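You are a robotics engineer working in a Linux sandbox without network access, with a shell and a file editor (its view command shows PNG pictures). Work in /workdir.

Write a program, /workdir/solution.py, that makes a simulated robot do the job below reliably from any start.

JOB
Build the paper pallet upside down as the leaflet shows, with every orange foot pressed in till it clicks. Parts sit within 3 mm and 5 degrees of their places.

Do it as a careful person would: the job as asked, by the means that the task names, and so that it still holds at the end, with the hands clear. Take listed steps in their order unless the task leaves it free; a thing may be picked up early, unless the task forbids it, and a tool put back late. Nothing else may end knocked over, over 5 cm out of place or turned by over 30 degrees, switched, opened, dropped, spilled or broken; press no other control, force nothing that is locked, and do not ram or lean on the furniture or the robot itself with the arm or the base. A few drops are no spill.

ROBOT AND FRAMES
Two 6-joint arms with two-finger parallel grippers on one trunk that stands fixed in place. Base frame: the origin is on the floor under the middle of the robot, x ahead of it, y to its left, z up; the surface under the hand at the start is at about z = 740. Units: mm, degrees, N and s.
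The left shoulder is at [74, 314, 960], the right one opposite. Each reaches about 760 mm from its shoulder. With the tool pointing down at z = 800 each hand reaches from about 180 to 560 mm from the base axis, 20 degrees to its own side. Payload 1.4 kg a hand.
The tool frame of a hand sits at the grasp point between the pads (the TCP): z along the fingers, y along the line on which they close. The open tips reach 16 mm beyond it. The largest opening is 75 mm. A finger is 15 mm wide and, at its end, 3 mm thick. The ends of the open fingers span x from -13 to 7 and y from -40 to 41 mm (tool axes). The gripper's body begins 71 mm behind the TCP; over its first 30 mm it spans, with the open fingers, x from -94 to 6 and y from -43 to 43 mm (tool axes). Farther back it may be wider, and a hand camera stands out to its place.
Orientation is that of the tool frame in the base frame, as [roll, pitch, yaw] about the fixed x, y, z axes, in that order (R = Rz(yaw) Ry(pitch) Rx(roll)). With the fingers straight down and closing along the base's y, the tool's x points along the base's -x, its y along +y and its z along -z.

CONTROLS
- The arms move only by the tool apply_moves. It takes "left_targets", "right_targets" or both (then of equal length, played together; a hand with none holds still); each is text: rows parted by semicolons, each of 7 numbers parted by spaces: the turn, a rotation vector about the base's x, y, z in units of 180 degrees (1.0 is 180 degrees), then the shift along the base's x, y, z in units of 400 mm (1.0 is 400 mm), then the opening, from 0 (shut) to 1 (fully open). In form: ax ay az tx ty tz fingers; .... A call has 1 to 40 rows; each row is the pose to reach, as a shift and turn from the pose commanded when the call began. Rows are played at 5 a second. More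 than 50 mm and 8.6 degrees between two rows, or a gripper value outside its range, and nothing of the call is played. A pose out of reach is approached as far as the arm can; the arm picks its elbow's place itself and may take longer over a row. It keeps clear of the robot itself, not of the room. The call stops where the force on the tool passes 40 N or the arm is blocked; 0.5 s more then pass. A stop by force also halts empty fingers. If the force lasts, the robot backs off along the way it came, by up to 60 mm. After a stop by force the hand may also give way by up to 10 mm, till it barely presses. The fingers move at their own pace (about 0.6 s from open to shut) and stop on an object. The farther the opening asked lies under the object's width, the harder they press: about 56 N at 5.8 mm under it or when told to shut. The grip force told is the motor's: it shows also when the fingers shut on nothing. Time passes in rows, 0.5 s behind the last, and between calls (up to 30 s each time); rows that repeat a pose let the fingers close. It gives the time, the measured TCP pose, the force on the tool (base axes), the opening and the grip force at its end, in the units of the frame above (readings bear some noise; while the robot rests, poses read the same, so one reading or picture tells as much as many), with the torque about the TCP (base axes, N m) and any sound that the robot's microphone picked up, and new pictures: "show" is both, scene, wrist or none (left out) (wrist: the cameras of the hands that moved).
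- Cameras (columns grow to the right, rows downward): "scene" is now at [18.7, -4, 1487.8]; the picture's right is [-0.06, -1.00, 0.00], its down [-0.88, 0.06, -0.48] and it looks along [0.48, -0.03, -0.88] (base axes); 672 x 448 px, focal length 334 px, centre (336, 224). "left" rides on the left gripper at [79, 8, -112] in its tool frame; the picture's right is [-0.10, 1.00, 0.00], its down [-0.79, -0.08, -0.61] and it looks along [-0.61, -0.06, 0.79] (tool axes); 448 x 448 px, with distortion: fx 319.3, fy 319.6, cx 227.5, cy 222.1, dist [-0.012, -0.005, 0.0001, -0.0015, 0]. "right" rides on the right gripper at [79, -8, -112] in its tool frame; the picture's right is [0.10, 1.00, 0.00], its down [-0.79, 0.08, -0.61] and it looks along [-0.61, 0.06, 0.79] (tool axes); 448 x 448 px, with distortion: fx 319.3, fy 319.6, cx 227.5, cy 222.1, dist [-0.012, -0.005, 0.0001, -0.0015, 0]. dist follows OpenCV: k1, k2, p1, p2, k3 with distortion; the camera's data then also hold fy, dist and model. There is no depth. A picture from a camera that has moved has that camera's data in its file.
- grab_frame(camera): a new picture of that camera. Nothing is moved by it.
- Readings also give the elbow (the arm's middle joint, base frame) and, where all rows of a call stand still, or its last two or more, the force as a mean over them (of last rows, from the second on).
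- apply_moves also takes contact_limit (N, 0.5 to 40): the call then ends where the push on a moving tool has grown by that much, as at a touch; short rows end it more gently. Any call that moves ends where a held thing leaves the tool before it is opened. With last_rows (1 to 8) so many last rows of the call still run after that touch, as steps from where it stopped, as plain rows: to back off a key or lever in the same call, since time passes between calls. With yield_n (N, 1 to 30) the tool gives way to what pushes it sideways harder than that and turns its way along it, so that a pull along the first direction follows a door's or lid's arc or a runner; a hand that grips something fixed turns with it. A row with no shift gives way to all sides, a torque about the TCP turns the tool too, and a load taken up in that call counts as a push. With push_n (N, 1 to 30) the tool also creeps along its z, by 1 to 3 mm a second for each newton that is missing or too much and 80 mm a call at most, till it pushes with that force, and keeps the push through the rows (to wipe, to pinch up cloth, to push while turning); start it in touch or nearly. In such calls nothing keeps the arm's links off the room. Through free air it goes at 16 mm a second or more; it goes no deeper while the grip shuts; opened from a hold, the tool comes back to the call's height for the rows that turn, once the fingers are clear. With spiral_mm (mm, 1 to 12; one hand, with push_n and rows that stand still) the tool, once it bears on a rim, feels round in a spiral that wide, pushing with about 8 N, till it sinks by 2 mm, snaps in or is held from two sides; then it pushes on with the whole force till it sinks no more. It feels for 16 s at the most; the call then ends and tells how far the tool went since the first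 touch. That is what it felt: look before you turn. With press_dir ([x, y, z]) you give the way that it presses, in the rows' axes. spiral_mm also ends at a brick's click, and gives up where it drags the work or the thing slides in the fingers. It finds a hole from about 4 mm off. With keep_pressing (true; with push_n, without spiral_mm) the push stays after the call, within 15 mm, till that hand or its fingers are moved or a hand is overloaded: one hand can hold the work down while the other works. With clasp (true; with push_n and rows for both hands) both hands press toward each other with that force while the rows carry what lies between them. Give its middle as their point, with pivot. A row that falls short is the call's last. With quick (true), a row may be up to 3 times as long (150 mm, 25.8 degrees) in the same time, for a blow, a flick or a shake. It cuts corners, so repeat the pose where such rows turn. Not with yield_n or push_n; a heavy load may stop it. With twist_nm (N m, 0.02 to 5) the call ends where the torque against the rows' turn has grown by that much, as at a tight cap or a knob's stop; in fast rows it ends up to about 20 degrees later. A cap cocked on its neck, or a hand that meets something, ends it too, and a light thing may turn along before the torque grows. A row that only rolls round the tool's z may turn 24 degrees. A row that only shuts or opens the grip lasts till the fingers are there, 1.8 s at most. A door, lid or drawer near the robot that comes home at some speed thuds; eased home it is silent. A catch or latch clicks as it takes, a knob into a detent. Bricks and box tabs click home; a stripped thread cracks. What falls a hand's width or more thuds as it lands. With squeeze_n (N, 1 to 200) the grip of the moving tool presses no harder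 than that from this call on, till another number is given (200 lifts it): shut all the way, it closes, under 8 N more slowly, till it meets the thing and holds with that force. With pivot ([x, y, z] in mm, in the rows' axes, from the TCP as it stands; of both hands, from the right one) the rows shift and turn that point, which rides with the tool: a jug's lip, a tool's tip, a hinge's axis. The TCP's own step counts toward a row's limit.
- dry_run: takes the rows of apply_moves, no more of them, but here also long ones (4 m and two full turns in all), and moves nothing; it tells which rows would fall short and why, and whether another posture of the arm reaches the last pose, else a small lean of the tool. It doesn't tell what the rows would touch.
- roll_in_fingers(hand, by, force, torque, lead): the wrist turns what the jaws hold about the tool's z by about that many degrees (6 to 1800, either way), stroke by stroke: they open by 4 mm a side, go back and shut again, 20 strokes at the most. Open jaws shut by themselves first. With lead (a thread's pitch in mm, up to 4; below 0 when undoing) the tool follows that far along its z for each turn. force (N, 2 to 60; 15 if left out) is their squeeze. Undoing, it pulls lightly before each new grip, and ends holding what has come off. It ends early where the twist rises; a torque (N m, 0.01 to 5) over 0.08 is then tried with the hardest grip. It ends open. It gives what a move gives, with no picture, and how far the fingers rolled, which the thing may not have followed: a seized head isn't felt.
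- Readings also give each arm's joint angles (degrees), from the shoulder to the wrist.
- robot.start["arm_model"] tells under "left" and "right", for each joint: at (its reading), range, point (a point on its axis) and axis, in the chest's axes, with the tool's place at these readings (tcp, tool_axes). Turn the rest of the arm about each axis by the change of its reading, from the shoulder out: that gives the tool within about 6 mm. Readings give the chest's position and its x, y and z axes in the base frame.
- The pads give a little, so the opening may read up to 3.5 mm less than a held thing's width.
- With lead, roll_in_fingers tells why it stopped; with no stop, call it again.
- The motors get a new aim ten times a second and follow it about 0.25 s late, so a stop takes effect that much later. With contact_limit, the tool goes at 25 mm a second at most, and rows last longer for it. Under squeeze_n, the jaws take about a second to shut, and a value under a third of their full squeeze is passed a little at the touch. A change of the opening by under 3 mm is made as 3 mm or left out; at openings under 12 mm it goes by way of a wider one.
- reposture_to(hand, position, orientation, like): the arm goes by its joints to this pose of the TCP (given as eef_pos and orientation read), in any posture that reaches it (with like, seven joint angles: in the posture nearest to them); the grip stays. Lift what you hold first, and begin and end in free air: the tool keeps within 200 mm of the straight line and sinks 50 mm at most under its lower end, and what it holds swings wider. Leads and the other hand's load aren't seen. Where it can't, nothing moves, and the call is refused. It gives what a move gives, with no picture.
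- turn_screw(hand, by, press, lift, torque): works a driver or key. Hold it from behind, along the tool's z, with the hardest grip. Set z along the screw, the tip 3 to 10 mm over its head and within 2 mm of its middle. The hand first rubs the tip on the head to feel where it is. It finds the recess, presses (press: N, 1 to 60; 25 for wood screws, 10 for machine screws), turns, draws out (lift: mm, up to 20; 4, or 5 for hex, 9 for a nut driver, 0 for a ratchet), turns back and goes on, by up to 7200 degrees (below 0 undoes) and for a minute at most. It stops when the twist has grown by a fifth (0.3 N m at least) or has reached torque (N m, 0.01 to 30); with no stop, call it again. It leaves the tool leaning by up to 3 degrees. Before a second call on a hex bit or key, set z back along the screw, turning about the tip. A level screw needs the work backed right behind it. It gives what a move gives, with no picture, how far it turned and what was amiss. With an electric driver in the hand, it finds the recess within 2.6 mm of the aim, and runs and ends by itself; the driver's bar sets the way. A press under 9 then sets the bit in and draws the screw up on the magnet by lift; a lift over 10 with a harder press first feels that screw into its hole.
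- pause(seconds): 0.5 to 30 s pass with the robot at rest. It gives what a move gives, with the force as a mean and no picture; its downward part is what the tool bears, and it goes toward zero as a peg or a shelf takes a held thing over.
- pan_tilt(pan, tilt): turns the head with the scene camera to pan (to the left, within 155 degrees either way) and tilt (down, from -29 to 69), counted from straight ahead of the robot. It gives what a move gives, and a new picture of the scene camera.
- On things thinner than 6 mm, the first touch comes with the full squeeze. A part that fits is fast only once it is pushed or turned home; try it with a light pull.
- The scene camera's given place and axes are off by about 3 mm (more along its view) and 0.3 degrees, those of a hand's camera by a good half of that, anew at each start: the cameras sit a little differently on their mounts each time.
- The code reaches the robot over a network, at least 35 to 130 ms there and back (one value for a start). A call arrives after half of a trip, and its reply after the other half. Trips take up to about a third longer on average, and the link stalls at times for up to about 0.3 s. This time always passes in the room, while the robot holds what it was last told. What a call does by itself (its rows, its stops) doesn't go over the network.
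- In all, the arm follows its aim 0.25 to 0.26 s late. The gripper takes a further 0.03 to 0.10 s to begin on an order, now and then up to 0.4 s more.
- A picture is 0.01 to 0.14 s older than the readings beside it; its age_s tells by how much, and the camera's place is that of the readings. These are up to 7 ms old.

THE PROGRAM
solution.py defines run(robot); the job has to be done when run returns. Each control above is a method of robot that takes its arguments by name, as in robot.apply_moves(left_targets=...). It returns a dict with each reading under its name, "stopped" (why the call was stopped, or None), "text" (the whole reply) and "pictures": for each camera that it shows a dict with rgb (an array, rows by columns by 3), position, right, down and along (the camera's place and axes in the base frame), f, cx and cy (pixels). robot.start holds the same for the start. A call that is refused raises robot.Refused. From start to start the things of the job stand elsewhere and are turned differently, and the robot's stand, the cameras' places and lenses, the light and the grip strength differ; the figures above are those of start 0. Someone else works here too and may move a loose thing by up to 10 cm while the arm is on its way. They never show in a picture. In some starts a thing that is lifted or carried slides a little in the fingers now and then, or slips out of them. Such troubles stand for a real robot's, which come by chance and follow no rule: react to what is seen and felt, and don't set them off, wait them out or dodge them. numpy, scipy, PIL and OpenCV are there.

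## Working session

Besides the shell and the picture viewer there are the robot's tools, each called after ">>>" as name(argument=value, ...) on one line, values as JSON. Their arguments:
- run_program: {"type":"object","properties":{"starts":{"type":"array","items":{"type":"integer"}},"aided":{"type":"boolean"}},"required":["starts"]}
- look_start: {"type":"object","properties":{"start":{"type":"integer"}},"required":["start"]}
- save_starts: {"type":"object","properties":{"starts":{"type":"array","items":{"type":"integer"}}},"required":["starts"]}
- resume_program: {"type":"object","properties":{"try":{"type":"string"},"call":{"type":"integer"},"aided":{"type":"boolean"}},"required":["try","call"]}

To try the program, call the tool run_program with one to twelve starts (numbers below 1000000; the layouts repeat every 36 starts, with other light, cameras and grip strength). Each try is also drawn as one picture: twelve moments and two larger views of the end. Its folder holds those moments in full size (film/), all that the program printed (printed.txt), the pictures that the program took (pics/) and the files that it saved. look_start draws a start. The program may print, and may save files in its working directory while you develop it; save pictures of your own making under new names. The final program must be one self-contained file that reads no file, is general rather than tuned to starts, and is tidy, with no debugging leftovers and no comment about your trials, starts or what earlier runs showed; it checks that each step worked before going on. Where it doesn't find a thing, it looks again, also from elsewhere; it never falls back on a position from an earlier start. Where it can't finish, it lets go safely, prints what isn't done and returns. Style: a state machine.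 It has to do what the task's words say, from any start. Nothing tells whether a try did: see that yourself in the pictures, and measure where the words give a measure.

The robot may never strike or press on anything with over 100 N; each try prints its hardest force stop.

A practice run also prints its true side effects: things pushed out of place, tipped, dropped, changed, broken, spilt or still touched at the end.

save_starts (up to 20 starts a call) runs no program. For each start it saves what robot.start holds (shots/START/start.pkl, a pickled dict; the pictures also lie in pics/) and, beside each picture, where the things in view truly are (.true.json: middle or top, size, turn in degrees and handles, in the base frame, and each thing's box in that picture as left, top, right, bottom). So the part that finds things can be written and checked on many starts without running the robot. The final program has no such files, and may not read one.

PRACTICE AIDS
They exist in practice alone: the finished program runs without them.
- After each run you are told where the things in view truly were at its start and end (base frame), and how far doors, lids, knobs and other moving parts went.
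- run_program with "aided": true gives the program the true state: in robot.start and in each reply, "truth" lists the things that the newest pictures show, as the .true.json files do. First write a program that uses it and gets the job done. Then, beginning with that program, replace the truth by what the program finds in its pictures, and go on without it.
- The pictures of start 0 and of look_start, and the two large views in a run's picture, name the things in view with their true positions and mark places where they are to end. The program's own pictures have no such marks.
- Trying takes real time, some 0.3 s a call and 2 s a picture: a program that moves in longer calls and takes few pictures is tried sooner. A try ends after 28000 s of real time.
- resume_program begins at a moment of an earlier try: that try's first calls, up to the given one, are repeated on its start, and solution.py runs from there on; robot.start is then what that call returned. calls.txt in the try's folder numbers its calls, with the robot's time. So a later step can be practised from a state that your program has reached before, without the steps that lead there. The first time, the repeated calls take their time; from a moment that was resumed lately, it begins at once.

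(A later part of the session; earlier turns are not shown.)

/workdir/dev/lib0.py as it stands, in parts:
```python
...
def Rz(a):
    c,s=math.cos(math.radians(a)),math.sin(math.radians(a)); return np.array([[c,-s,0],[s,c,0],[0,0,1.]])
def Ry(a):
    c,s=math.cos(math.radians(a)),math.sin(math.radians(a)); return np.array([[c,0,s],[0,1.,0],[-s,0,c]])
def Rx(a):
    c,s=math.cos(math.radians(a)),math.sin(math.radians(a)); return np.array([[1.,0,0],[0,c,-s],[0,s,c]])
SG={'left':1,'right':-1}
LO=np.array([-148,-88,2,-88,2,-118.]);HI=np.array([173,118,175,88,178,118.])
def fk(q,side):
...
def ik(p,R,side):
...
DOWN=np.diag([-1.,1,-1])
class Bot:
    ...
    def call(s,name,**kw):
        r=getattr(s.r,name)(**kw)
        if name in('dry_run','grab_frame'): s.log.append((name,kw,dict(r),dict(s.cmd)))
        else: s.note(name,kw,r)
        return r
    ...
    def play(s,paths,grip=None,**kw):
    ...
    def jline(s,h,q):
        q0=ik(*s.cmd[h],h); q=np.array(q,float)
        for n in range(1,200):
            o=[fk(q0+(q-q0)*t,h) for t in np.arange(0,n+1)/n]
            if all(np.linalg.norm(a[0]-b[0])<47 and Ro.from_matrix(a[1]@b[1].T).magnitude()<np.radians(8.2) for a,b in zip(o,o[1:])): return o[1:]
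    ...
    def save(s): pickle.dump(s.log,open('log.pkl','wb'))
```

```bash
cd /workdir/runs/004_start6; cut -c1-400 printed.txt | head -60; ls pics film; head -5 calls.txt | cut -c1-300; python3 - <<'E'
import cv2,glob,numpy as np
f=sorted(glob.glob('pics/*right.png'))
print(f)
ims=[cv2.imread(x) for x in f[-6:]]
cv2.imwrite('../../dev/a.png',np.vstack([np.hstack(ims[:3]),np.hstack(ims[3:])]))
f=sorted(glob.glob('pics/*left.png'))
ims=[cv2.imread(x) for x in f[-10:]]+[np.zeros((448,448,3),np.uint8)]*2
cv2.imwrite('../../dev/b.png',np.vstack([np.hstack(ims[i:i+4]) for i in (0,4,8)]))
E
```

```text
time: 2.4
left_eef_pos: [101.9, 534.0, 1016.7]
left_orientation: [179.9, -1.3, -133.9]
left_force: [-0.5, -0.3, -2.5]
left_wrist_torque: [0.01, -0.06, 0.08]
left_width: 75.1
left_grasp_force: 0.0
left_joint angles: [-74.3, 2.1, 0.0, 94.3, 84.7, 90.7, -28.2]
left_elbow: [67.8, 329.1, 1224.1]
right_eef_pos: [97.6, -527.3, 1015.2]
right_orientation: [179.7, -1.5, 134.8]
right_force: [0.2, 0.3, -1.9]
right_wrist_torque: [-0.08, 0.04, 0.0]
right_width: 75.1
right_grasp_force: 0.0
right_joint angles: [-74.9, 0.7, 0.0, 96.2, 84.6, 90.5, -29.7]
right_elbow: [66.0, -322.0, 1224.0]
left joints allow a turn about the tool's z of: [90.0, -160.0]
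right joints allow a turn about the tool's z of: [160.0, -90.0]
chest position: [-0.2, 0.1, 959.9]
chest axes: [[1.0, 0.0001, 0.0001], [-0.0001, 1.0, 0.0], [-0.0001, 0.0, 1.0]]
head pan, tilt: [-4.0, 62.1]
dict_keys(['stopped', 'text', 'time', 'left_eef_pos', 'left_orientation', 'left_force', 'left_wrist_torque', 'left_width', 'left_grasp_force', 'left_joint angles', 'left_elbow', 'right_eef_pos', 'right_orientation', 'right_force', 'right_wrist_torque', 'right_width', 'right_grasp_force', 'right_joint angles', 'right_elbow', "left joints allow a turn about the tool's z of", "right joints allow a tu
time: 3.5
left_eef_pos: [99.7, 533.8, 1017.1]
left_orientation: [-179.7, -1.3, -134.7]
left_force: [0.2, -0.3, -2.9]
left_wrist_torque: [0.0, 0.04, 0.03]
left_width: 75.1
left_grasp_force: 0.0
left_joint angles: [-74.8, 2.1, 0.0, 94.3, 85.0, 90.4, -29.6]
left_elbow: [67.8, 329.1, 1224.1]
right_eef_pos: [97.6, -527.4, 1015.3]
right_orientation: [179.7, -1.4, 134.8]
right_force: [0.0, 0.2, -1.5]
right_wrist_torque: [-0.03, 0.07, -0.01]
right_width: 75.1
right_grasp_force: 0.0
right_joint angles: [-74.9, 0.6, 0.0, 96.2, 84.6, 90.5, -29.7]
right_elbow: [66.0, -322.0, 1224.0]
chest position: [-0.1, 0.1, 959.9]
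chest axes: [[1.0, 0.0, 0.0], [0.0, 1.0, 0.0], [0.0, 0.0, 1.0]]
head pan, tilt: [0.1, 60.0]
{'stopped': None, 'text': 'left hand would fall short: row 1 (row 1: joint 4 at its end (1 is at the shoulder); short by 430.0 mm and 0.0 degrees; no clear posture reaches the last pose from here)', 'left hand would fall short': 'row 1 (row 1: joint 4 at its end (1 is at the shoulder); short by 430.0 mm and 0.0 degrees; no clear posture reaches the last pose from here)', 'truth': [{'name': 'pallet
right [330, -60, 960] err [-6.6 -3.5  2.2] [0.19 0.9  1.4 ] dq [ 0.01 -0.99  1.16  0.53 -0.7  -1.39] [-5.6, -1.8, -1.6] 7.3 3.3
right [300, -200, 830] err [-11.8   0.6  -0.3] [-1.36  3.71 -1.05] dq [ 0.7   1.44 -1.01  3.57 -0.1   1.8 ] [3.0, 0.6, -1.1] 8.9 4.0
right [290, -205, 790] err [-6.4  0.1  7.5] [-0.5   1.5  -0.09] dq [ 0.38 -0.93 -0.68  3.1   0.    0.48] [-0.6, 1.1, 1.3] 9.7 4.6
right [290, -205, 800] err [ 7.4  0.3 -6. ] [-0.33 -3.7   0.32] dq [ 0.28 -1.19  1.19 -3.51  1.08  0.65] [-2.7, -0.5, -0.6] 11.2 5.3
right [310, -300, 800] err [-7.1  4.   1.4] [ 0.73  3.29 -0.92] dq [ 0.2   1.31 -1.45  3.43 -0.8   1.1 ] [1.7, 1.0, -0.5] 12.8 6.0
unreachable right [400, -300, 900] [  0.    66.28  36.24 112.47  90.     0.  ]
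right [560, -50, 950] err [-0.7  0.1  9.1] [ 1.39 -1.2   1.29] dq [-0.28 -2.84  3.67 -2.79 -1.45 -1.13] [-5.8, -4.1, -1.4] 15.4 7.0
unreachable right [620, 0, 900] None
left [300, 300, 950] err [1.8 2.6 5.9] [-0.2 -0.4 -0.7] dq [-0.5  -0.03 -1.42  1.05 -0.2  -1.2 ] [1.1, 0.4, 2.7] 22.4 9.2
left [275, 246, 840] err [-9.5  6.4  7.4] [ 0.02  2.3  -1.1 ] dq [-1.08 -0.95 -0.37  3.62 -0.4  -2.18] [-0.4, 1.4, 1.1] 23.6 9.8
left [369, 208, 850] err [ 2.8  3.5 -0.1] [-0.8  -1.6  -0.31] dq [-0.81 -1.12  1.43 -2.01 -0.4  -1.11] [-2.4, 1.4, -0.3] 24.8 10.3
left [411, 313, 830] err [-1.  -5.3  4.4] [-0.2 -0.4  1.2] dq [ 0.59 -0.98  0.42  0.16 -0.2   1.69] [-4.7, -0.2, -0.4] 26.0 11.0
left [508, 307, 830] err [7.8 2.3 4.5] [-0.19 -2.5   0.3 ] dq [-0.28 -1.11  0.81 -2.1  -0.2  -0.08] [-4.7, 0.0, -0.8] 27.2 11.5
left [508, 307, 830] err [-16.4   1.4 -14.3] [0.15 5.9  0.22] dq [-0.13  1.51 -1.51  5.89  0.29 -0.08] [3.7, 1.6, -1.3] 28.8 12.2
left [400, 208, 830] err [-2.4 -0.4 -4.9] [ 0.36  2.29 -1.95] dq [-0.44  1.1  -1.15  1.87 -1.8  -1.71] [2.8, -0.8, -1.8] 30.2 12.9
left [350, 100, 900] err [16.5 -5.1 -2. ] [-1.64 -4.89 -1.07] dq [-0.11 -0.91  1.23 -5.32  1.   -1.21] [-2.4, 1.6, 0.4] 31.7 13.5
film:
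00_0s.png
01_2s.png
02_2s.png
03_4s.png
04_9s.png
05_15s.png
06_15s.png
07_22s.png
08_29s.png
09_35s.png
10_35s.png
11_35s.png

pics:
000_left.json
000_left.png
000_right.json
000_right.png
000_scene.json
000_scene.png
001_left.json
001_left.png
001_right.json
001_right.png
001_scene.json
001_scene.png
002_scene.json
002_scene.png
004_right.json
004_right.png
005_right.json
005_right.png
007_right.json
007_right.png
008_right.json
008_right.png
009_right.json
009_right.png
010_right.json
010_right.png
014_left.json
014_left.png
016_left.json
016_left.png
017_left.json
017_left.png
018_left.json
018_left.png
019_left.json
019_left.png
020_left.json
020_left.png
022_left.json
022_left.png
023_left.json
023_left.png
024_left.json
024_left.png
025_left.json
025_left.png
1 2.4 s apply_moves
2 3.5 s pan_tilt
3 3.6 s dry_run
4 7.3 s apply_moves
5 8.9 s apply_moves
['pics/000_right.png', 'pics/001_right.png', 'pics/004_right.png', 'pics/005_right.png', 'pics/007_right.png', 'pics/008_right.png', 'pics/009_right.png', 'pics/010_right.png']
```

View /workdir/dev/a.png

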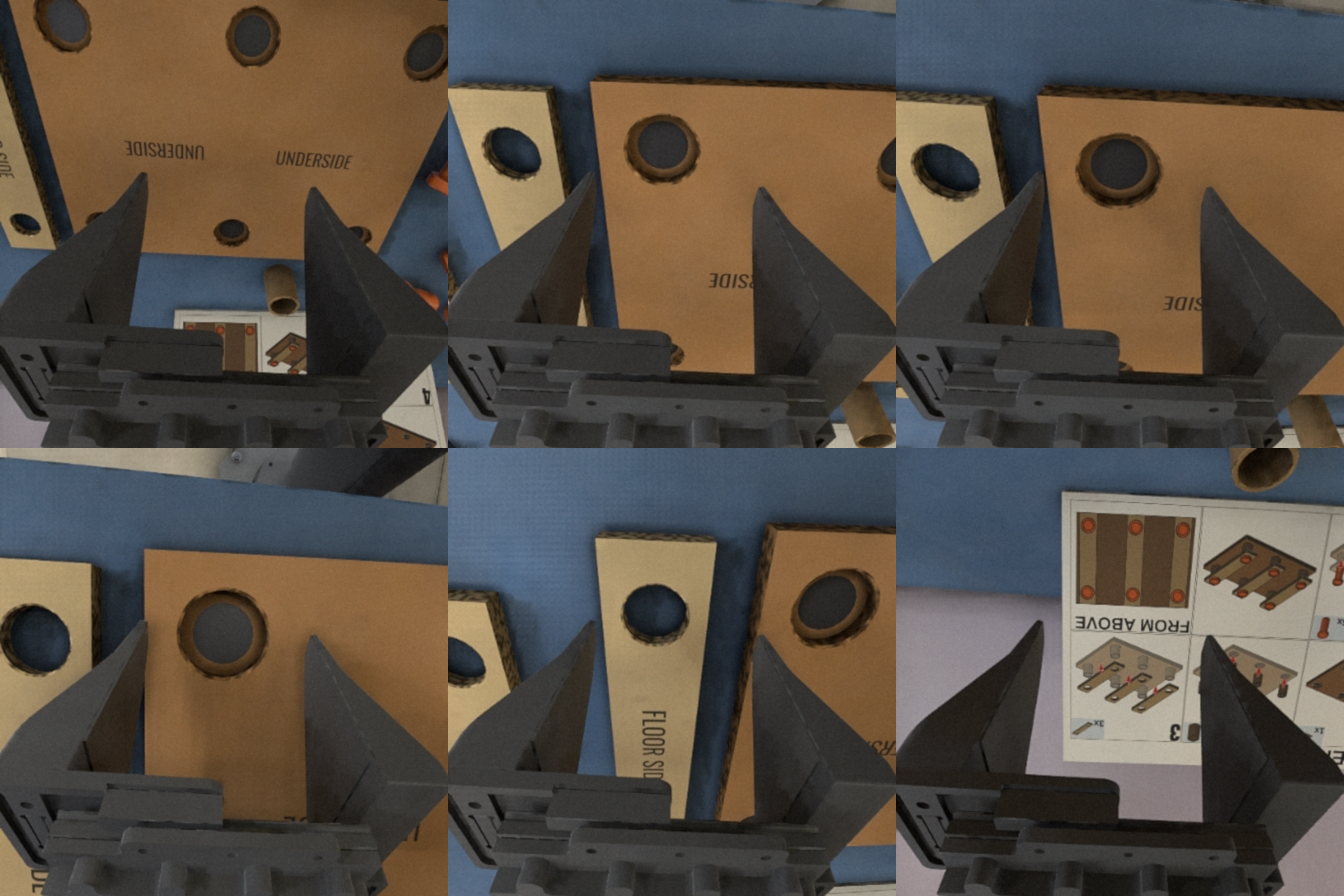

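View /workdir/dev/b.png

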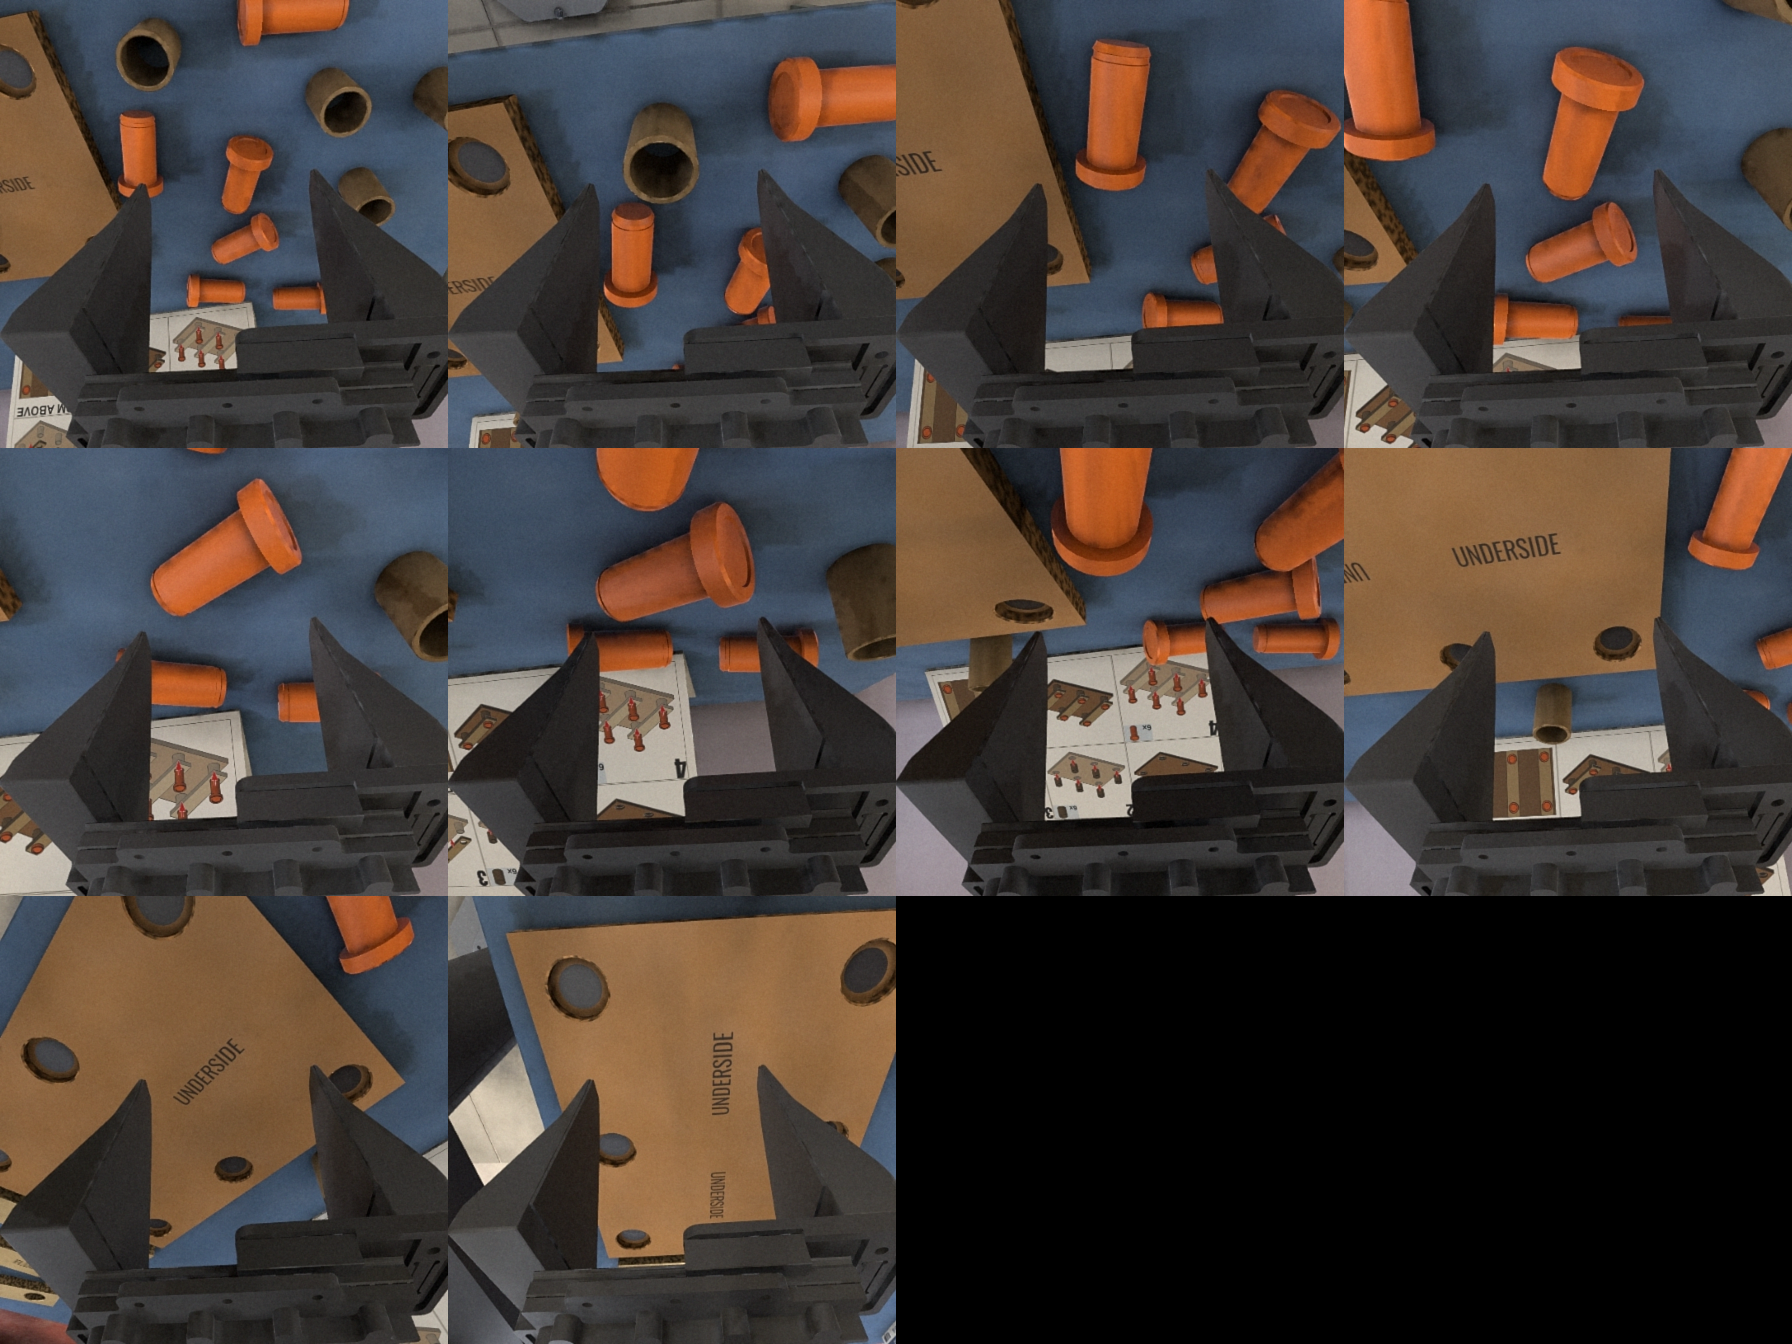

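```bash
cd /workdir/runs/004_start6; python3 - <<'E'
import cv2,glob,numpy as np
def z(f,x,y,w=150,k=4): return cv2.resize(cv2.imread('pics/'+f+'.png')[y:y+w,x:x+w],None,fx=k,fy=k,interpolation=cv2.INTER_CUBIC)
cv2.imwrite('../../dev/a.png',np.vstack([np.hstack([z('008_right',150,110),z('007_right',150,90),z('009_right',130,90)]),np.hstack([z('017_left',145,35,150),z('019_left',150,25,150),z('016_left',140,80)])]))
E
```

```text
(no output)
```

View /workdir/dev/a.png

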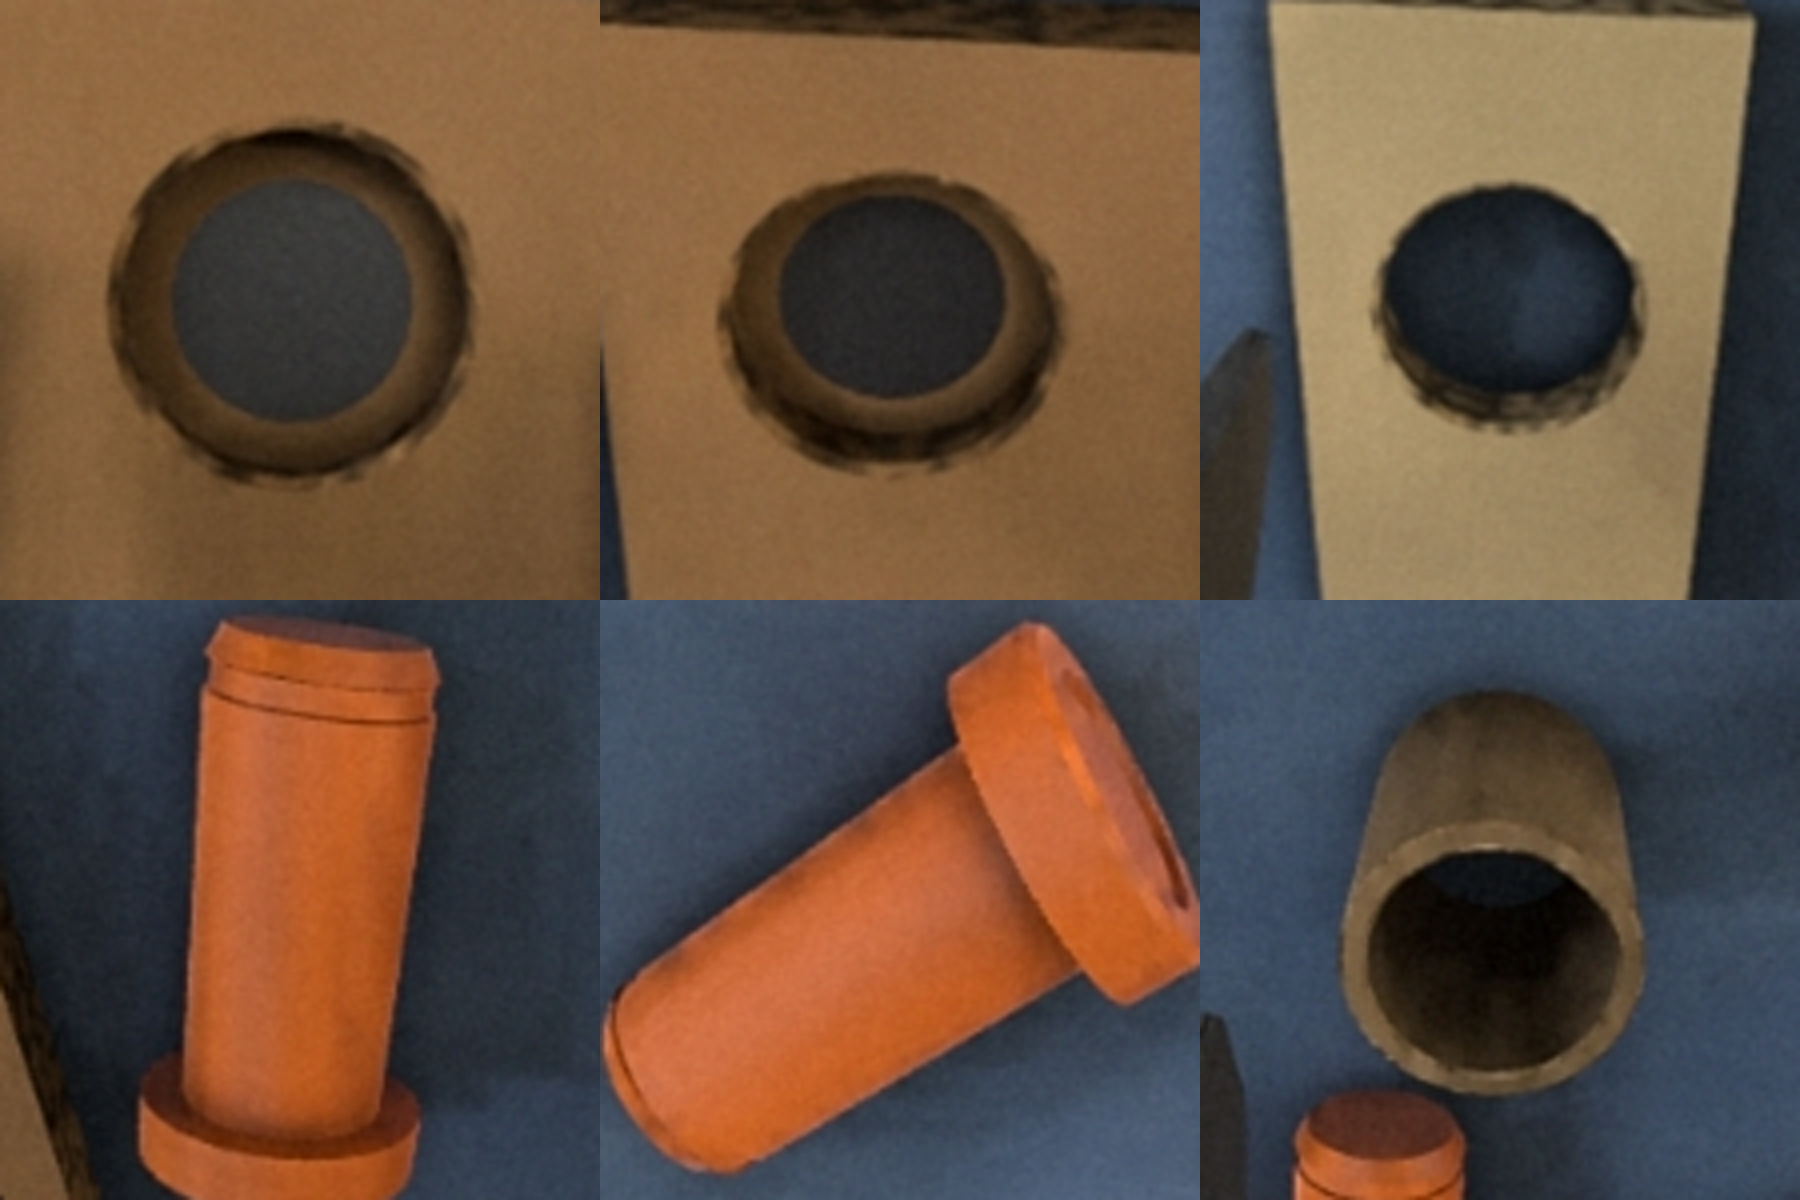

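```bash
cd /workdir; cat > dev/e2.py <<'E'
def run(robot):
    b=Bot(robot); t0=time.time()
    deck=[t for t in robot.start['truth'] if t['name']=='pallet deck'][0]; D=np.array(deck['centre'])
    park=[-75,0,95,85,90,-30]
    r=b.play({'left':b.jline('left',park),'right':b.jline('right',park)})
    r=b.call('pan_tilt',pan=0,tilt=58)
    rng=np.random.default_rng(int(D[0]))
    for h in SG:
        n=0
        while n<24:
            R=Rz(rng.uniform(-100,100))@Ry(rng.uniform(-45,40))@Rx(rng.uniform(-25,25))@DOWN
            aim=D+[rng.uniform(-100,100),rng.uniform(-120,120),10]
            look=R@np.array([-0.45,0,0.89])
            if look[2]>-0.55: continue
            cam=aim-look*rng.uniform(270,420); p=cam-R@[79,0,-112]
            q=ik(p,R,h)
            if q is None or (q<LO+6).any() or (q>HI-6).any() or p[2]<880 or p[0]>600 or p[0]<200 or q[2]<30: continue
            path=b.jline(h,q)
            if min(x[0][2] for x in path)<860 or min((x[0]+x[1]@[79,0,-112])[2] for x in path)<860: continue
            b.play({h:path+[path[-1]]*3},show='wrist'); n+=1
            print(h,'dq',b.q(h)-q)
        b.play({h:b.jline(h,park)})
    # joint steps
    q0=np.array([0,35,85,60,90,0.])
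    b.play({h:b.jline(h,q0) for h in SG})
    b.call('pause',seconds=1)
    for st in [0,1,2,3,4,5,6,5,4,3,2,1,0,-1,-2,-3,-4,-3.5,-3,-2.5,-2,-1.5,-1,-0.5,0,0.5,1,1.5,2,2.5,3,3.5,4]:
        q=q0+st*np.array([0.5,0.7,-0.7,1.5,0.5,0.5])
        b.play({h:[fk(q,h)] for h in SG}); a={h:b.q(h)-q for h in SG}
        b.call('pause',seconds=0.5)
        print(st,*[np.r_[a[h],b.q(h)-q] for h in SG])
    b.save()
E
cat dev/lib0.py dev/e2.py > solution.py
```

```text
(no output)
```

>>> run_program(starts=[6,13,9], aided=true)

```text
start 6: the program ran to its end; ended at 229 s after 120 calls; force stops 0; side effects: none; picture: runs/005_start6/film.png
truly, at the start (base frame, mm): pallet deck middle [395.0, -41.0, 750.0], turned -88.0 degrees; pallet core middle [275.0, 246.0, 770.0], turned -22.0 degrees; pallet core middle [332.0, 405.0, 770.0], turned -172.0 degrees; pallet core middle [342.0, 514.0, 770.0], turned 121.0 degrees; pallet core middle [594.0, 46.0, 770.0], turned 95.0 degrees; pallet core middle [446.0, 451.0, 770.0], turned -96.0 degrees; pallet core middle [542.0, 434.0, 770.0], turned 37.0 degrees; pallet runner middle [413.0, -300.0, 748.0], turned -89.0 degrees; pallet runner middle [450.0, -422.0, 748.0], turned -90.0 degrees; pallet runner middle [384.0, -558.0, 748.0], turned 102.0 degrees; pallet foot middle [369.0, 208.0, 761.0], turned -103.0 degrees; pallet foot middle [508.0, 307.0, 761.0], turned -144.0 degrees; pallet foot middle [411.0, 313.0, 761.0], turned -89.0 degrees; pallet foot middle [256.0, 364.0, 761.0], turned 21.0 degrees; pallet foot middle [604.0, 260.0, 761.0], turned 134.0 degrees; pallet foot middle [638.0, 387.0, 761.0], turned -58.0 degrees
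truly, at the end (base frame, mm): pallet deck middle [395.0, -41.0, 750.0], turned -88.0 degrees; pallet core middle [275.0, 246.0, 770.0], turned -22.0 degrees; pallet core middle [332.0, 405.0, 770.0], turned -172.0 degrees; pallet core middle [342.0, 514.0, 770.0], turned 121.0 degrees; pallet core middle [594.0, 46.0, 770.0], turned 95.0 degrees; pallet core middle [446.0, 451.0, 770.0], turned -96.0 degrees; pallet core middle [542.0, 434.0, 770.0], turned 37.0 degrees; pallet runner middle [413.0, -300.0, 748.0], turned -89.0 degrees; pallet runner middle [450.0, -422.0, 748.0], turned -90.0 degrees; pallet runner middle [384.0, -558.0, 748.0], turned 102.0 degrees; pallet foot middle [369.0, 208.0, 761.0], turned -103.0 degrees; pallet foot middle [508.0, 307.0, 761.0], turned -144.0 degrees; pallet foot middle [411.0, 313.0, 761.0], turned -89.0 degrees; pallet foot middle [256.0, 364.0, 761.0], turned 21.0 degrees; pallet foot middle [604.0, 260.0, 761.0], turned 134.0 degrees; pallet foot middle [638.0, 387.0, 761.0], turned -58.0 degrees
0.6  0.6  0.4]
-3 [ 0.4  1.2 -0.1  0.8  0.6  0.7  0.3  1.1 -0.1  0.5  0.4  0.6] [ 0.3  1.7 -0.8  1.1  0.7  0.6  0.3  1.7 -0.8  0.8  0.6  0.5]
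-4 [ 0.5  1.2 -0.2  0.7  0.8  0.5  0.5  1.2 -0.1  0.3  0.8  0.3] [ 0.5  1.8 -0.9  1.2  0.7  0.5  0.4  1.8 -0.9  1.   0.6  0.3]
-3.5 [ 0.25  0.85  0.25 -0.35  0.45  0.15  0.25  0.85  0.25 -0.35  0.45  0.15] [ 0.15  1.45 -0.45  0.15  0.35  0.05  0.15  1.45 -0.45  0.15  0.35  0.05]
-3 [ 0.   0.5  0.6 -1.   0.2 -0.1  0.   0.5  0.6 -1.   0.2 -0.1] [ 0.1  1.1  0.  -0.6  0.1 -0.2  0.1  1.   0.  -0.6  0.1 -0.2]
-2.5 [-0.05  0.15  0.85 -1.05  0.05 -0.35 -0.05  0.15  0.85 -0.95  0.05 -0.35] [-0.05  0.75  0.25 -0.95 -0.15 -0.45 -0.05  0.75  0.25 -0.65 -0.15 -0.35]
-2 [-0.3 -0.2  1.2 -1.  -0.2 -0.5 -0.3 -0.2  1.2 -0.7 -0.2 -0.5] [-0.3  0.4  0.6 -0.8 -0.3 -0.6 -0.3  0.4  0.6 -0.7 -0.3 -0.5]
-1.5 [-0.45 -0.55  1.35 -0.85 -0.35 -0.75 -0.45 -0.55  1.35 -0.65 -0.35 -0.75] [-0.45  0.05  0.95 -0.85 -0.55 -0.75 -0.45  0.05  0.95 -0.75 -0.55 -0.75]
-1 [-0.5 -0.8  1.4 -0.9 -0.6 -0.5 -0.5 -0.8  1.3 -0.7 -0.6 -0.5] [-0.5 -0.3  1.2 -1.1 -0.8 -0.5 -0.5 -0.3  1.2 -1.  -0.8 -0.4]
-0.5 [-0.55 -1.15  0.85 -0.55 -0.65 -0.55 -0.35 -1.05  0.85 -0.35 -0.35 -0.35] [-0.45 -0.55  0.95 -0.75 -0.65 -0.55 -0.35 -0.55  0.85 -0.55 -0.55 -0.45]
0 [-0.6 -1.   0.9 -0.6 -0.6 -0.6 -0.6 -1.   0.9 -0.3 -0.6 -0.6] [-0.6 -0.9  1.1 -1.1 -0.8 -0.7 -0.5 -0.9  1.1 -1.1 -0.8 -0.7]
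0.5 [-0.55 -1.35  1.25 -0.85 -0.55 -0.55 -0.45 -1.15  1.25 -0.65 -0.45 -0.55] [-0.45 -1.25  1.45 -1.15 -0.65 -0.75 -0.35 -1.25  1.45 -1.15 -0.65 -0.65]
1 [-0.5 -1.3  1.3 -0.8 -0.7 -0.7 -0.5 -1.1  1.1 -0.4 -0.7 -0.6] [-0.5 -1.4  1.6 -1.2 -0.8 -0.8 -0.3 -1.3  1.4 -0.9 -0.5 -0.6]
1.5 [-0.45 -1.35  1.45 -0.85 -0.65 -0.65 -0.45 -1.35  1.45 -0.85 -0.55 -0.65] [-0.45 -1.35  1.35 -0.95 -0.75 -0.45 -0.45 -1.35  1.35 -0.85 -0.75 -0.35]
2 [-0.5 -1.1  1.  -0.7 -0.5 -0.7 -0.4 -1.1  0.8 -0.3 -0.4 -0.6] [-0.4 -1.4  1.3 -1.  -0.8 -0.4 -0.4 -1.4  1.3 -1.  -0.7 -0.4]
2.5 [-0.35 -1.05  0.65 -0.45 -0.45 -0.65 -0.25 -0.85  0.65 -0.15 -0.35 -0.55] [-0.35 -1.25  1.05 -0.85 -0.65 -0.45 -0.35 -1.05  0.75 -0.35 -0.55 -0.35]
3 [-0.5 -1.   0.8 -0.7 -0.6 -0.8 -0.5 -1.   0.7 -0.6 -0.6 -0.8] [-0.4 -1.   0.7 -0.5 -0.6 -0.5 -0.4 -1.   0.6 -0.3 -0.5 -0.5]
3.5 [-0.55 -1.25  0.95 -0.85 -0.55 -0.75 -0.45 -1.25  0.95 -0.85 -0.45 -0.65] [-0.55 -1.05  0.85 -0.65 -0.75 -0.75 -0.55 -1.05  0.85 -0.45 -0.75 -0.65]
4 [-0.4 -1.2  1.2 -0.9 -0.5 -0.6 -0.3 -1.1  1.  -0.6 -0.4 -0.5] [-0.5 -1.3  1.1 -0.7 -0.8 -0.7 -0.5 -1.3  1.1 -0.6 -0.7 -0.6]

start 13: the program ran to its end; ended at 228 s after 120 calls; force stops 0; side effects: none; picture: runs/005_start13/film.png
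truly, at the start (base frame, mm): pallet deck middle [475.0, -30.0, 750.0], turned -90.0 degrees; pallet core middle [397.0, 411.0, 770.0], turned -84.0 degrees; pallet core middle [755.0, 394.0, 770.0], turned -30.0 degrees; pallet core middle [282.0, 151.0, 770.0], turned -4.0 degrees; pallet core middle [343.0, 221.0, 770.0], turned 71.0 degrees; pallet core middle [396.0, 322.0, 770.0], turned -137.0 degrees; pallet runner middle [493.0, -299.0, 748.0], turned -90.0 degrees; pallet runner middle [457.0, -401.0, 748.0], turned -89.0 degrees; pallet runner middle [513.0, -487.0, 748.0], turned 88.0 degrees; pallet foot middle [499.0, 225.0, 761.0], turned -38.0 degrees; pallet foot middle [511.0, 411.0, 761.0], turned 55.0 degrees; pallet foot middle [467.0, 473.0, 761.0], turned -111.0 degrees; pallet foot middle [691.0, 218.0, 761.0], turned -8.0 degrees; pallet foot middle [671.0, 308.0, 761.0], turned 102.0 degrees; pallet foot middle [550.0, 345.0, 761.0], turned 68.0 degrees
truly, at the end (base frame, mm): pallet deck middle [475.0, -30.0, 750.0], turned -90.0 degrees; pallet core middle [397.0, 411.0, 770.0], turned -84.0 degrees; pallet core middle [755.0, 394.0, 770.0], turned -30.0 degrees; pallet core middle [282.0, 151.0, 770.0], turned -4.0 degrees; pallet core middle [343.0, 221.0, 770.0], turned 71.0 degrees; pallet core middle [396.0, 322.0, 770.0], turned -137.0 degrees; pallet core middle [655.0, 517.0, 770.0], turned -82.0 degrees; pallet runner middle [493.0, -299.0, 748.0], turned -90.0 degrees; pallet runner middle [457.0, -401.0, 748.0], turned -89.0 degrees; pallet runner middle [513.0, -487.0, 748.0], turned 88.0 degrees; pallet foot middle [499.0, 225.0, 761.0], turned -38.0 degrees; pallet foot middle [511.0, 411.0, 761.0], turned 55.0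 degrees; pallet foot middle [467.0, 473.0, 761.0], turned -111.0 degrees; pallet foot middle [691.0, 218.0, 761.0], turned -8.0 degrees; pallet foot middle [671.0, 308.0, 761.0], turned 102.0 degrees; pallet foot middle [550.0, 345.0, 761.0], turned 68.0 degrees
1.3  0.7  0.9]
-3 [ 0.4  1.7 -0.9  1.   1.   0.9  0.3  1.6 -0.7  0.7  0.8  0.5] [ 0.5  1.7 -1.1  1.4  0.8  0.8  0.5  1.7 -1.1  1.3  0.8  0.7]
-4 [ 0.3  1.6 -0.7  0.9  0.9  0.9  0.3  1.6 -0.7  0.8  0.8  0.8] [ 0.5  1.6 -1.2  1.4  0.9  0.7  0.5  1.5 -1.   1.   0.7  0.8]
-3.5 [ 0.05  1.25 -0.35  0.05  0.55  0.55  0.05  1.25 -0.35  0.05  0.55  0.55] [ 0.25  1.15 -0.55  0.25  0.45  0.45  0.25  1.15 -0.55  0.25  0.45  0.45]
-3 [-0.1  0.9  0.  -0.6  0.3  0.3 -0.1  0.9  0.  -0.6  0.3  0.3] [ 0.1  0.8 -0.2 -0.4  0.3  0.3  0.1  0.8 -0.2 -0.3  0.3  0.3]
-2.5 [-0.15  0.55  0.25 -0.75  0.15  0.05 -0.15  0.55  0.25 -0.65  0.15  0.05] [-0.05  0.45  0.15 -0.35  0.05  0.05 -0.05  0.45  0.15 -0.35  0.05  0.05]
-2 [-0.4  0.3  0.6 -0.9 -0.1 -0.2 -0.4  0.3  0.6 -0.7 -0.1 -0.2] [-0.3  0.1  0.5 -0.4 -0.2 -0.2 -0.3  0.1  0.5 -0.3 -0.2 -0.2]
-1.5 [-0.25 -0.05  0.95 -0.85 -0.25 -0.35 -0.25 -0.05  0.85 -0.75 -0.25 -0.35] [-0.45 -0.15  0.65 -0.45 -0.35 -0.45 -0.45 -0.15  0.65 -0.35 -0.35 -0.45]
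-1 [-0.5 -0.4  1.2 -0.8 -0.5 -0.6 -0.4 -0.4  1.2 -0.8 -0.5 -0.6] [-0.6 -0.5  0.7 -0.6 -0.6 -0.6 -0.5 -0.5  0.7 -0.5 -0.6 -0.6]
-0.5 [-0.45 -0.75  1.35 -0.85 -0.65 -0.85 -0.35 -0.75  0.85 -0.45 -0.55 -0.85] [-0.55 -0.85  0.55 -0.45 -0.85 -0.85 -0.35 -0.85  0.45 -0.35 -0.45 -0.45]
0 [-0.5 -1.1  1.2 -1.  -0.8 -0.8 -0.5 -1.   1.2 -0.8 -0.8 -0.8] [-0.5 -0.8  0.5 -0.4 -0.8 -0.7 -0.5 -0.8  0.4 -0.2 -0.7 -0.7]
0.5 [-0.45 -1.05  1.15 -0.85 -0.75 -0.65 -0.35 -1.05  1.15 -0.65 -0.75 -0.55] [-0.45 -0.85  0.45 -0.35 -0.75 -0.85 -0.45 -0.85  0.35 -0.15 -0.65 -0.85]
1 [-0.4 -1.2  1.3 -0.9 -0.7 -0.8 -0.4 -1.   1.  -0.5 -0.6 -0.8] [-0.5 -0.8  0.3 -0.3 -0.7 -0.7 -0.3 -0.8  0.3 -0.2 -0.7 -0.4]
1.5 [-0.35 -1.35  1.35 -1.05 -0.65 -0.65 -0.35 -1.35  1.35 -1.05 -0.55 -0.65] [-0.25 -0.75  0.25 -0.25 -0.75 -0.55 -0.25 -0.75  0.15 -0.05 -0.65 -0.55]
2 [-0.2 -1.5  1.6 -1.  -0.6 -0.8 -0.2 -1.   0.9 -0.4 -0.6 -0.7] [-0.4 -0.9  0.5 -0.2 -0.7 -0.4 -0.4 -0.9  0.4 -0.2 -0.7 -0.4]
2.5 [-0.45 -1.35  1.25 -0.95 -0.65 -0.75 -0.35 -1.35  1.25 -0.95 -0.65 -0.65] [-0.35 -0.95  0.55 -0.45 -0.75 -0.55 -0.35 -0.85  0.45 -0.15 -0.65 -0.55]
3 [-0.4 -1.4  1.5 -1.1 -0.7 -0.6 -0.3 -1.2  1.1 -0.6 -0.6 -0.6] [-0.3 -0.8  0.4 -0.3 -0.7 -0.7 -0.3 -0.8  0.3 -0.1 -0.7 -0.7]
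3.5 [-0.45 -1.15  1.05 -0.65 -0.65 -0.55 -0.35 -1.15  0.95 -0.45 -0.65 -0.45] [-0.45 -1.15  0.65 -0.75 -0.75 -0.65 -0.35 -1.05  0.65 -0.75 -0.65 -0.45]
4 [-0.4 -1.3  1.2 -0.9 -0.7 -0.7 -0.4 -1.   0.9 -0.4 -0.7 -0.7] [-0.5 -0.9  0.6 -0.6 -0.8 -0.7 -0.5 -0.9  0.5 -0.3 -0.7 -0.7]

start 9: the program ran to its end; ended at 227 s after 120 calls; force stops 0; side effects: none; picture: runs/005_start9/film.png
truly, at the start (base frame, mm): pallet deck middle [375.0, -30.0, 750.0], turned -90.0 degrees; pallet core middle [273.0, 387.0, 770.0], turned -78.0 degrees; pallet core middle [203.0, 464.0, 770.0], turned -5.0 degrees; pallet core middle [590.0, 475.0, 770.0], turned -36.0 degrees; pallet core middle [210.0, 252.0, 770.0], turned 171.0 degrees; pallet core middle [421.0, 329.0, 770.0], turned -117.0 degrees; pallet core middle [586.0, 216.0, 770.0], turned 74.0 degrees; pallet runner middle [391.0, -289.0, 748.0], turned -86.0 degrees; pallet runner middle [371.0, -388.0, 748.0], turned -91.0 degrees; pallet runner middle [397.0, -535.0, 748.0], turned -120.0 degrees; pallet foot middle [293.0, 520.0, 761.0], turned -2.0 degrees; pallet foot middle [363.0, 439.0, 761.0], turned 118.0 degrees; pallet foot middle [328.0, 285.0, 761.0], turned -6.0 degrees; pallet foot middle [461.0, 223.0, 761.0], turned -123.0 degrees; pallet foot middle [654.0, 364.0, 761.0], turned 11.0 degrees; pallet foot middle [530.0, 364.0, 761.0], turned 65.0 degrees
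truly, at the end (base frame, mm): pallet deck middle [375.0, -30.0, 750.0], turned -90.0 degrees; pallet core middle [273.0, 387.0, 770.0], turned -78.0 degrees; pallet core middle [203.0, 464.0, 770.0], turned -5.0 degrees; pallet core middle [590.0, 475.0, 770.0], turned -36.0 degrees; pallet core middle [210.0, 252.0, 770.0], turned 171.0 degrees; pallet core middle [421.0, 329.0, 770.0], turned -117.0 degrees; pallet core middle [586.0, 216.0, 770.0], turned 74.0 degrees; pallet runner middle [391.0, -289.0, 748.0], turned -86.0 degrees; pallet runner middle [371.0, -388.0, 748.0], turned -91.0 degrees; pallet runner middle [397.0, -535.0, 748.0], turned -120.0 degrees; pallet foot middle [293.0, 520.0, 761.0], turned -2.0 degrees; pallet foot middle [363.0, 439.0, 761.0], turned 118.0 degrees; pallet foot middle [328.0, 285.0, 761.0], turned -6.0 degrees; pallet foot middle [461.0, 223.0, 761.0], turned -123.0 degrees; pallet foot middle [654.0, 364.0, 761.0], turned 11.0 degrees; pallet foot middle [530.0, 364.0, 761.0], turned 65.0 degrees
3.45  -2.45 -12.45 -31.25 -12.75   1.45  13.45  -2.45 -12.45]
-3 [-23.3  10.1 -35.4  21.3  -2.8  10.6 -23.3  10.1 -35.4  21.3  -2.8  10.6] [-31.3 -13.1   1.8  12.7  -2.6 -12.6 -31.3 -13.1   1.8  12.7  -2.6 -12.6]
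-2.5 [-23.45   9.65 -35.05  20.65  -2.95  10.35 -23.35   9.75 -35.05  21.15  -2.85  10.45] [-31.45 -13.45   2.15  11.95  -2.45 -12.85 -31.45 -13.45   2.15  11.95  -2.35 -12.85]
-2 [-23.5   9.4 -34.7  20.7  -2.8  10.2 -23.5   9.3 -34.7  20.8  -2.6  10.2] [-31.6 -13.7   2.5  11.3  -2.  -13.1 -31.6 -13.7   2.5  11.3  -1.9 -13.1]
-1.5 [-23.75   8.95 -34.35  20.15  -2.35   9.95 -23.75   8.95 -34.35  20.35  -2.35   9.95] [-31.75 -14.05   2.85  11.15  -1.75 -13.35 -31.75 -14.05   2.85  11.25  -1.65 -13.35]
-1 [-24.    8.7 -34.   20.7  -2.3   9.7 -24.    8.7 -34.   20.7  -2.3   9.7] [-31.7 -14.4   3.2  10.5  -1.3 -13.1 -31.7 -14.4   3.2  10.6  -1.2 -13.1]
-0.5 [-23.95   8.25 -33.65  20.05  -1.95   9.45 -23.75   8.25 -33.65  20.05  -1.75   9.45] [-31.75 -14.75   3.55  10.05  -1.05 -13.25 -31.75 -14.75   3.55  10.15  -0.95 -13.25]
0 [-23.9   7.9 -33.3  20.   -1.7   9.2 -23.9   7.9 -33.3  20.1  -1.7   9.2] [-31.8 -15.1   3.9   9.6  -0.9 -13.5 -31.8 -15.1   3.9   9.6  -0.8 -13.4]
0.5 [-23.85   7.55 -32.95  19.65  -1.35   9.05 -23.85   7.55 -32.95  19.85  -1.15   9.15] [-31.75 -15.45   4.35   9.15  -0.35 -13.15 -31.65 -15.45   4.35   9.35  -0.25 -12.95]
1 [-23.8   7.2 -32.6  19.5  -0.8   9.1 -23.8   7.3 -32.7  19.8  -0.7   9.1] [-31.6 -15.8   4.7   9.    0.1 -13.  -31.6 -15.8   4.7   9.1   0.2 -13. ]
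1.5 [-24.05   6.85 -32.25  19.15  -0.85   9.05 -24.05   6.85 -32.25  19.15  -0.85   9.05] [-31.75 -16.15   5.15   8.35   0.25 -13.25 -31.65 -16.15   5.25   8.45   0.35 -13.25]
2 [-23.9   6.6 -32.1  19.4  -0.4   8.9 -23.9   6.6 -32.2  19.7  -0.2   8.9] [-31.5 -16.5   5.6   8.1   0.6 -13.2 -31.5 -16.5   5.6   8.1   0.8 -13.2]
2.5 [-23.95   6.15 -31.75  18.85   0.05   9.05 -23.85   6.15 -31.75  18.85   0.05   9.05] [-31.55 -16.85   6.15   7.45   1.15 -12.85 -31.55 -16.85   6.25   7.55   1.05 -12.85]
3 [-24.    5.9 -31.5  18.6   0.    8.8 -24.    5.9 -31.5  19.    0.2   8.8] [-31.6 -17.1   6.6   7.1   1.3 -13.  -31.6 -17.1   6.6   7.1   1.4 -13. ]
3.5 [-24.05   5.55 -31.15  18.35   0.35   8.85 -24.05   5.55 -31.15  18.45   0.55   9.05] [-31.55 -17.45   7.35   6.45   1.75 -13.05 -31.55 -17.45   7.35   6.55   1.85 -13.05]
4 [-24.1   5.2 -30.9  18.5   0.6   8.8 -24.1   5.2 -30.9  18.7   0.7   8.8] [-31.4 -17.8   7.8   6.2   2.  -13.  -31.4 -17.8   7.8   6.2   2.1 -12.9]
```

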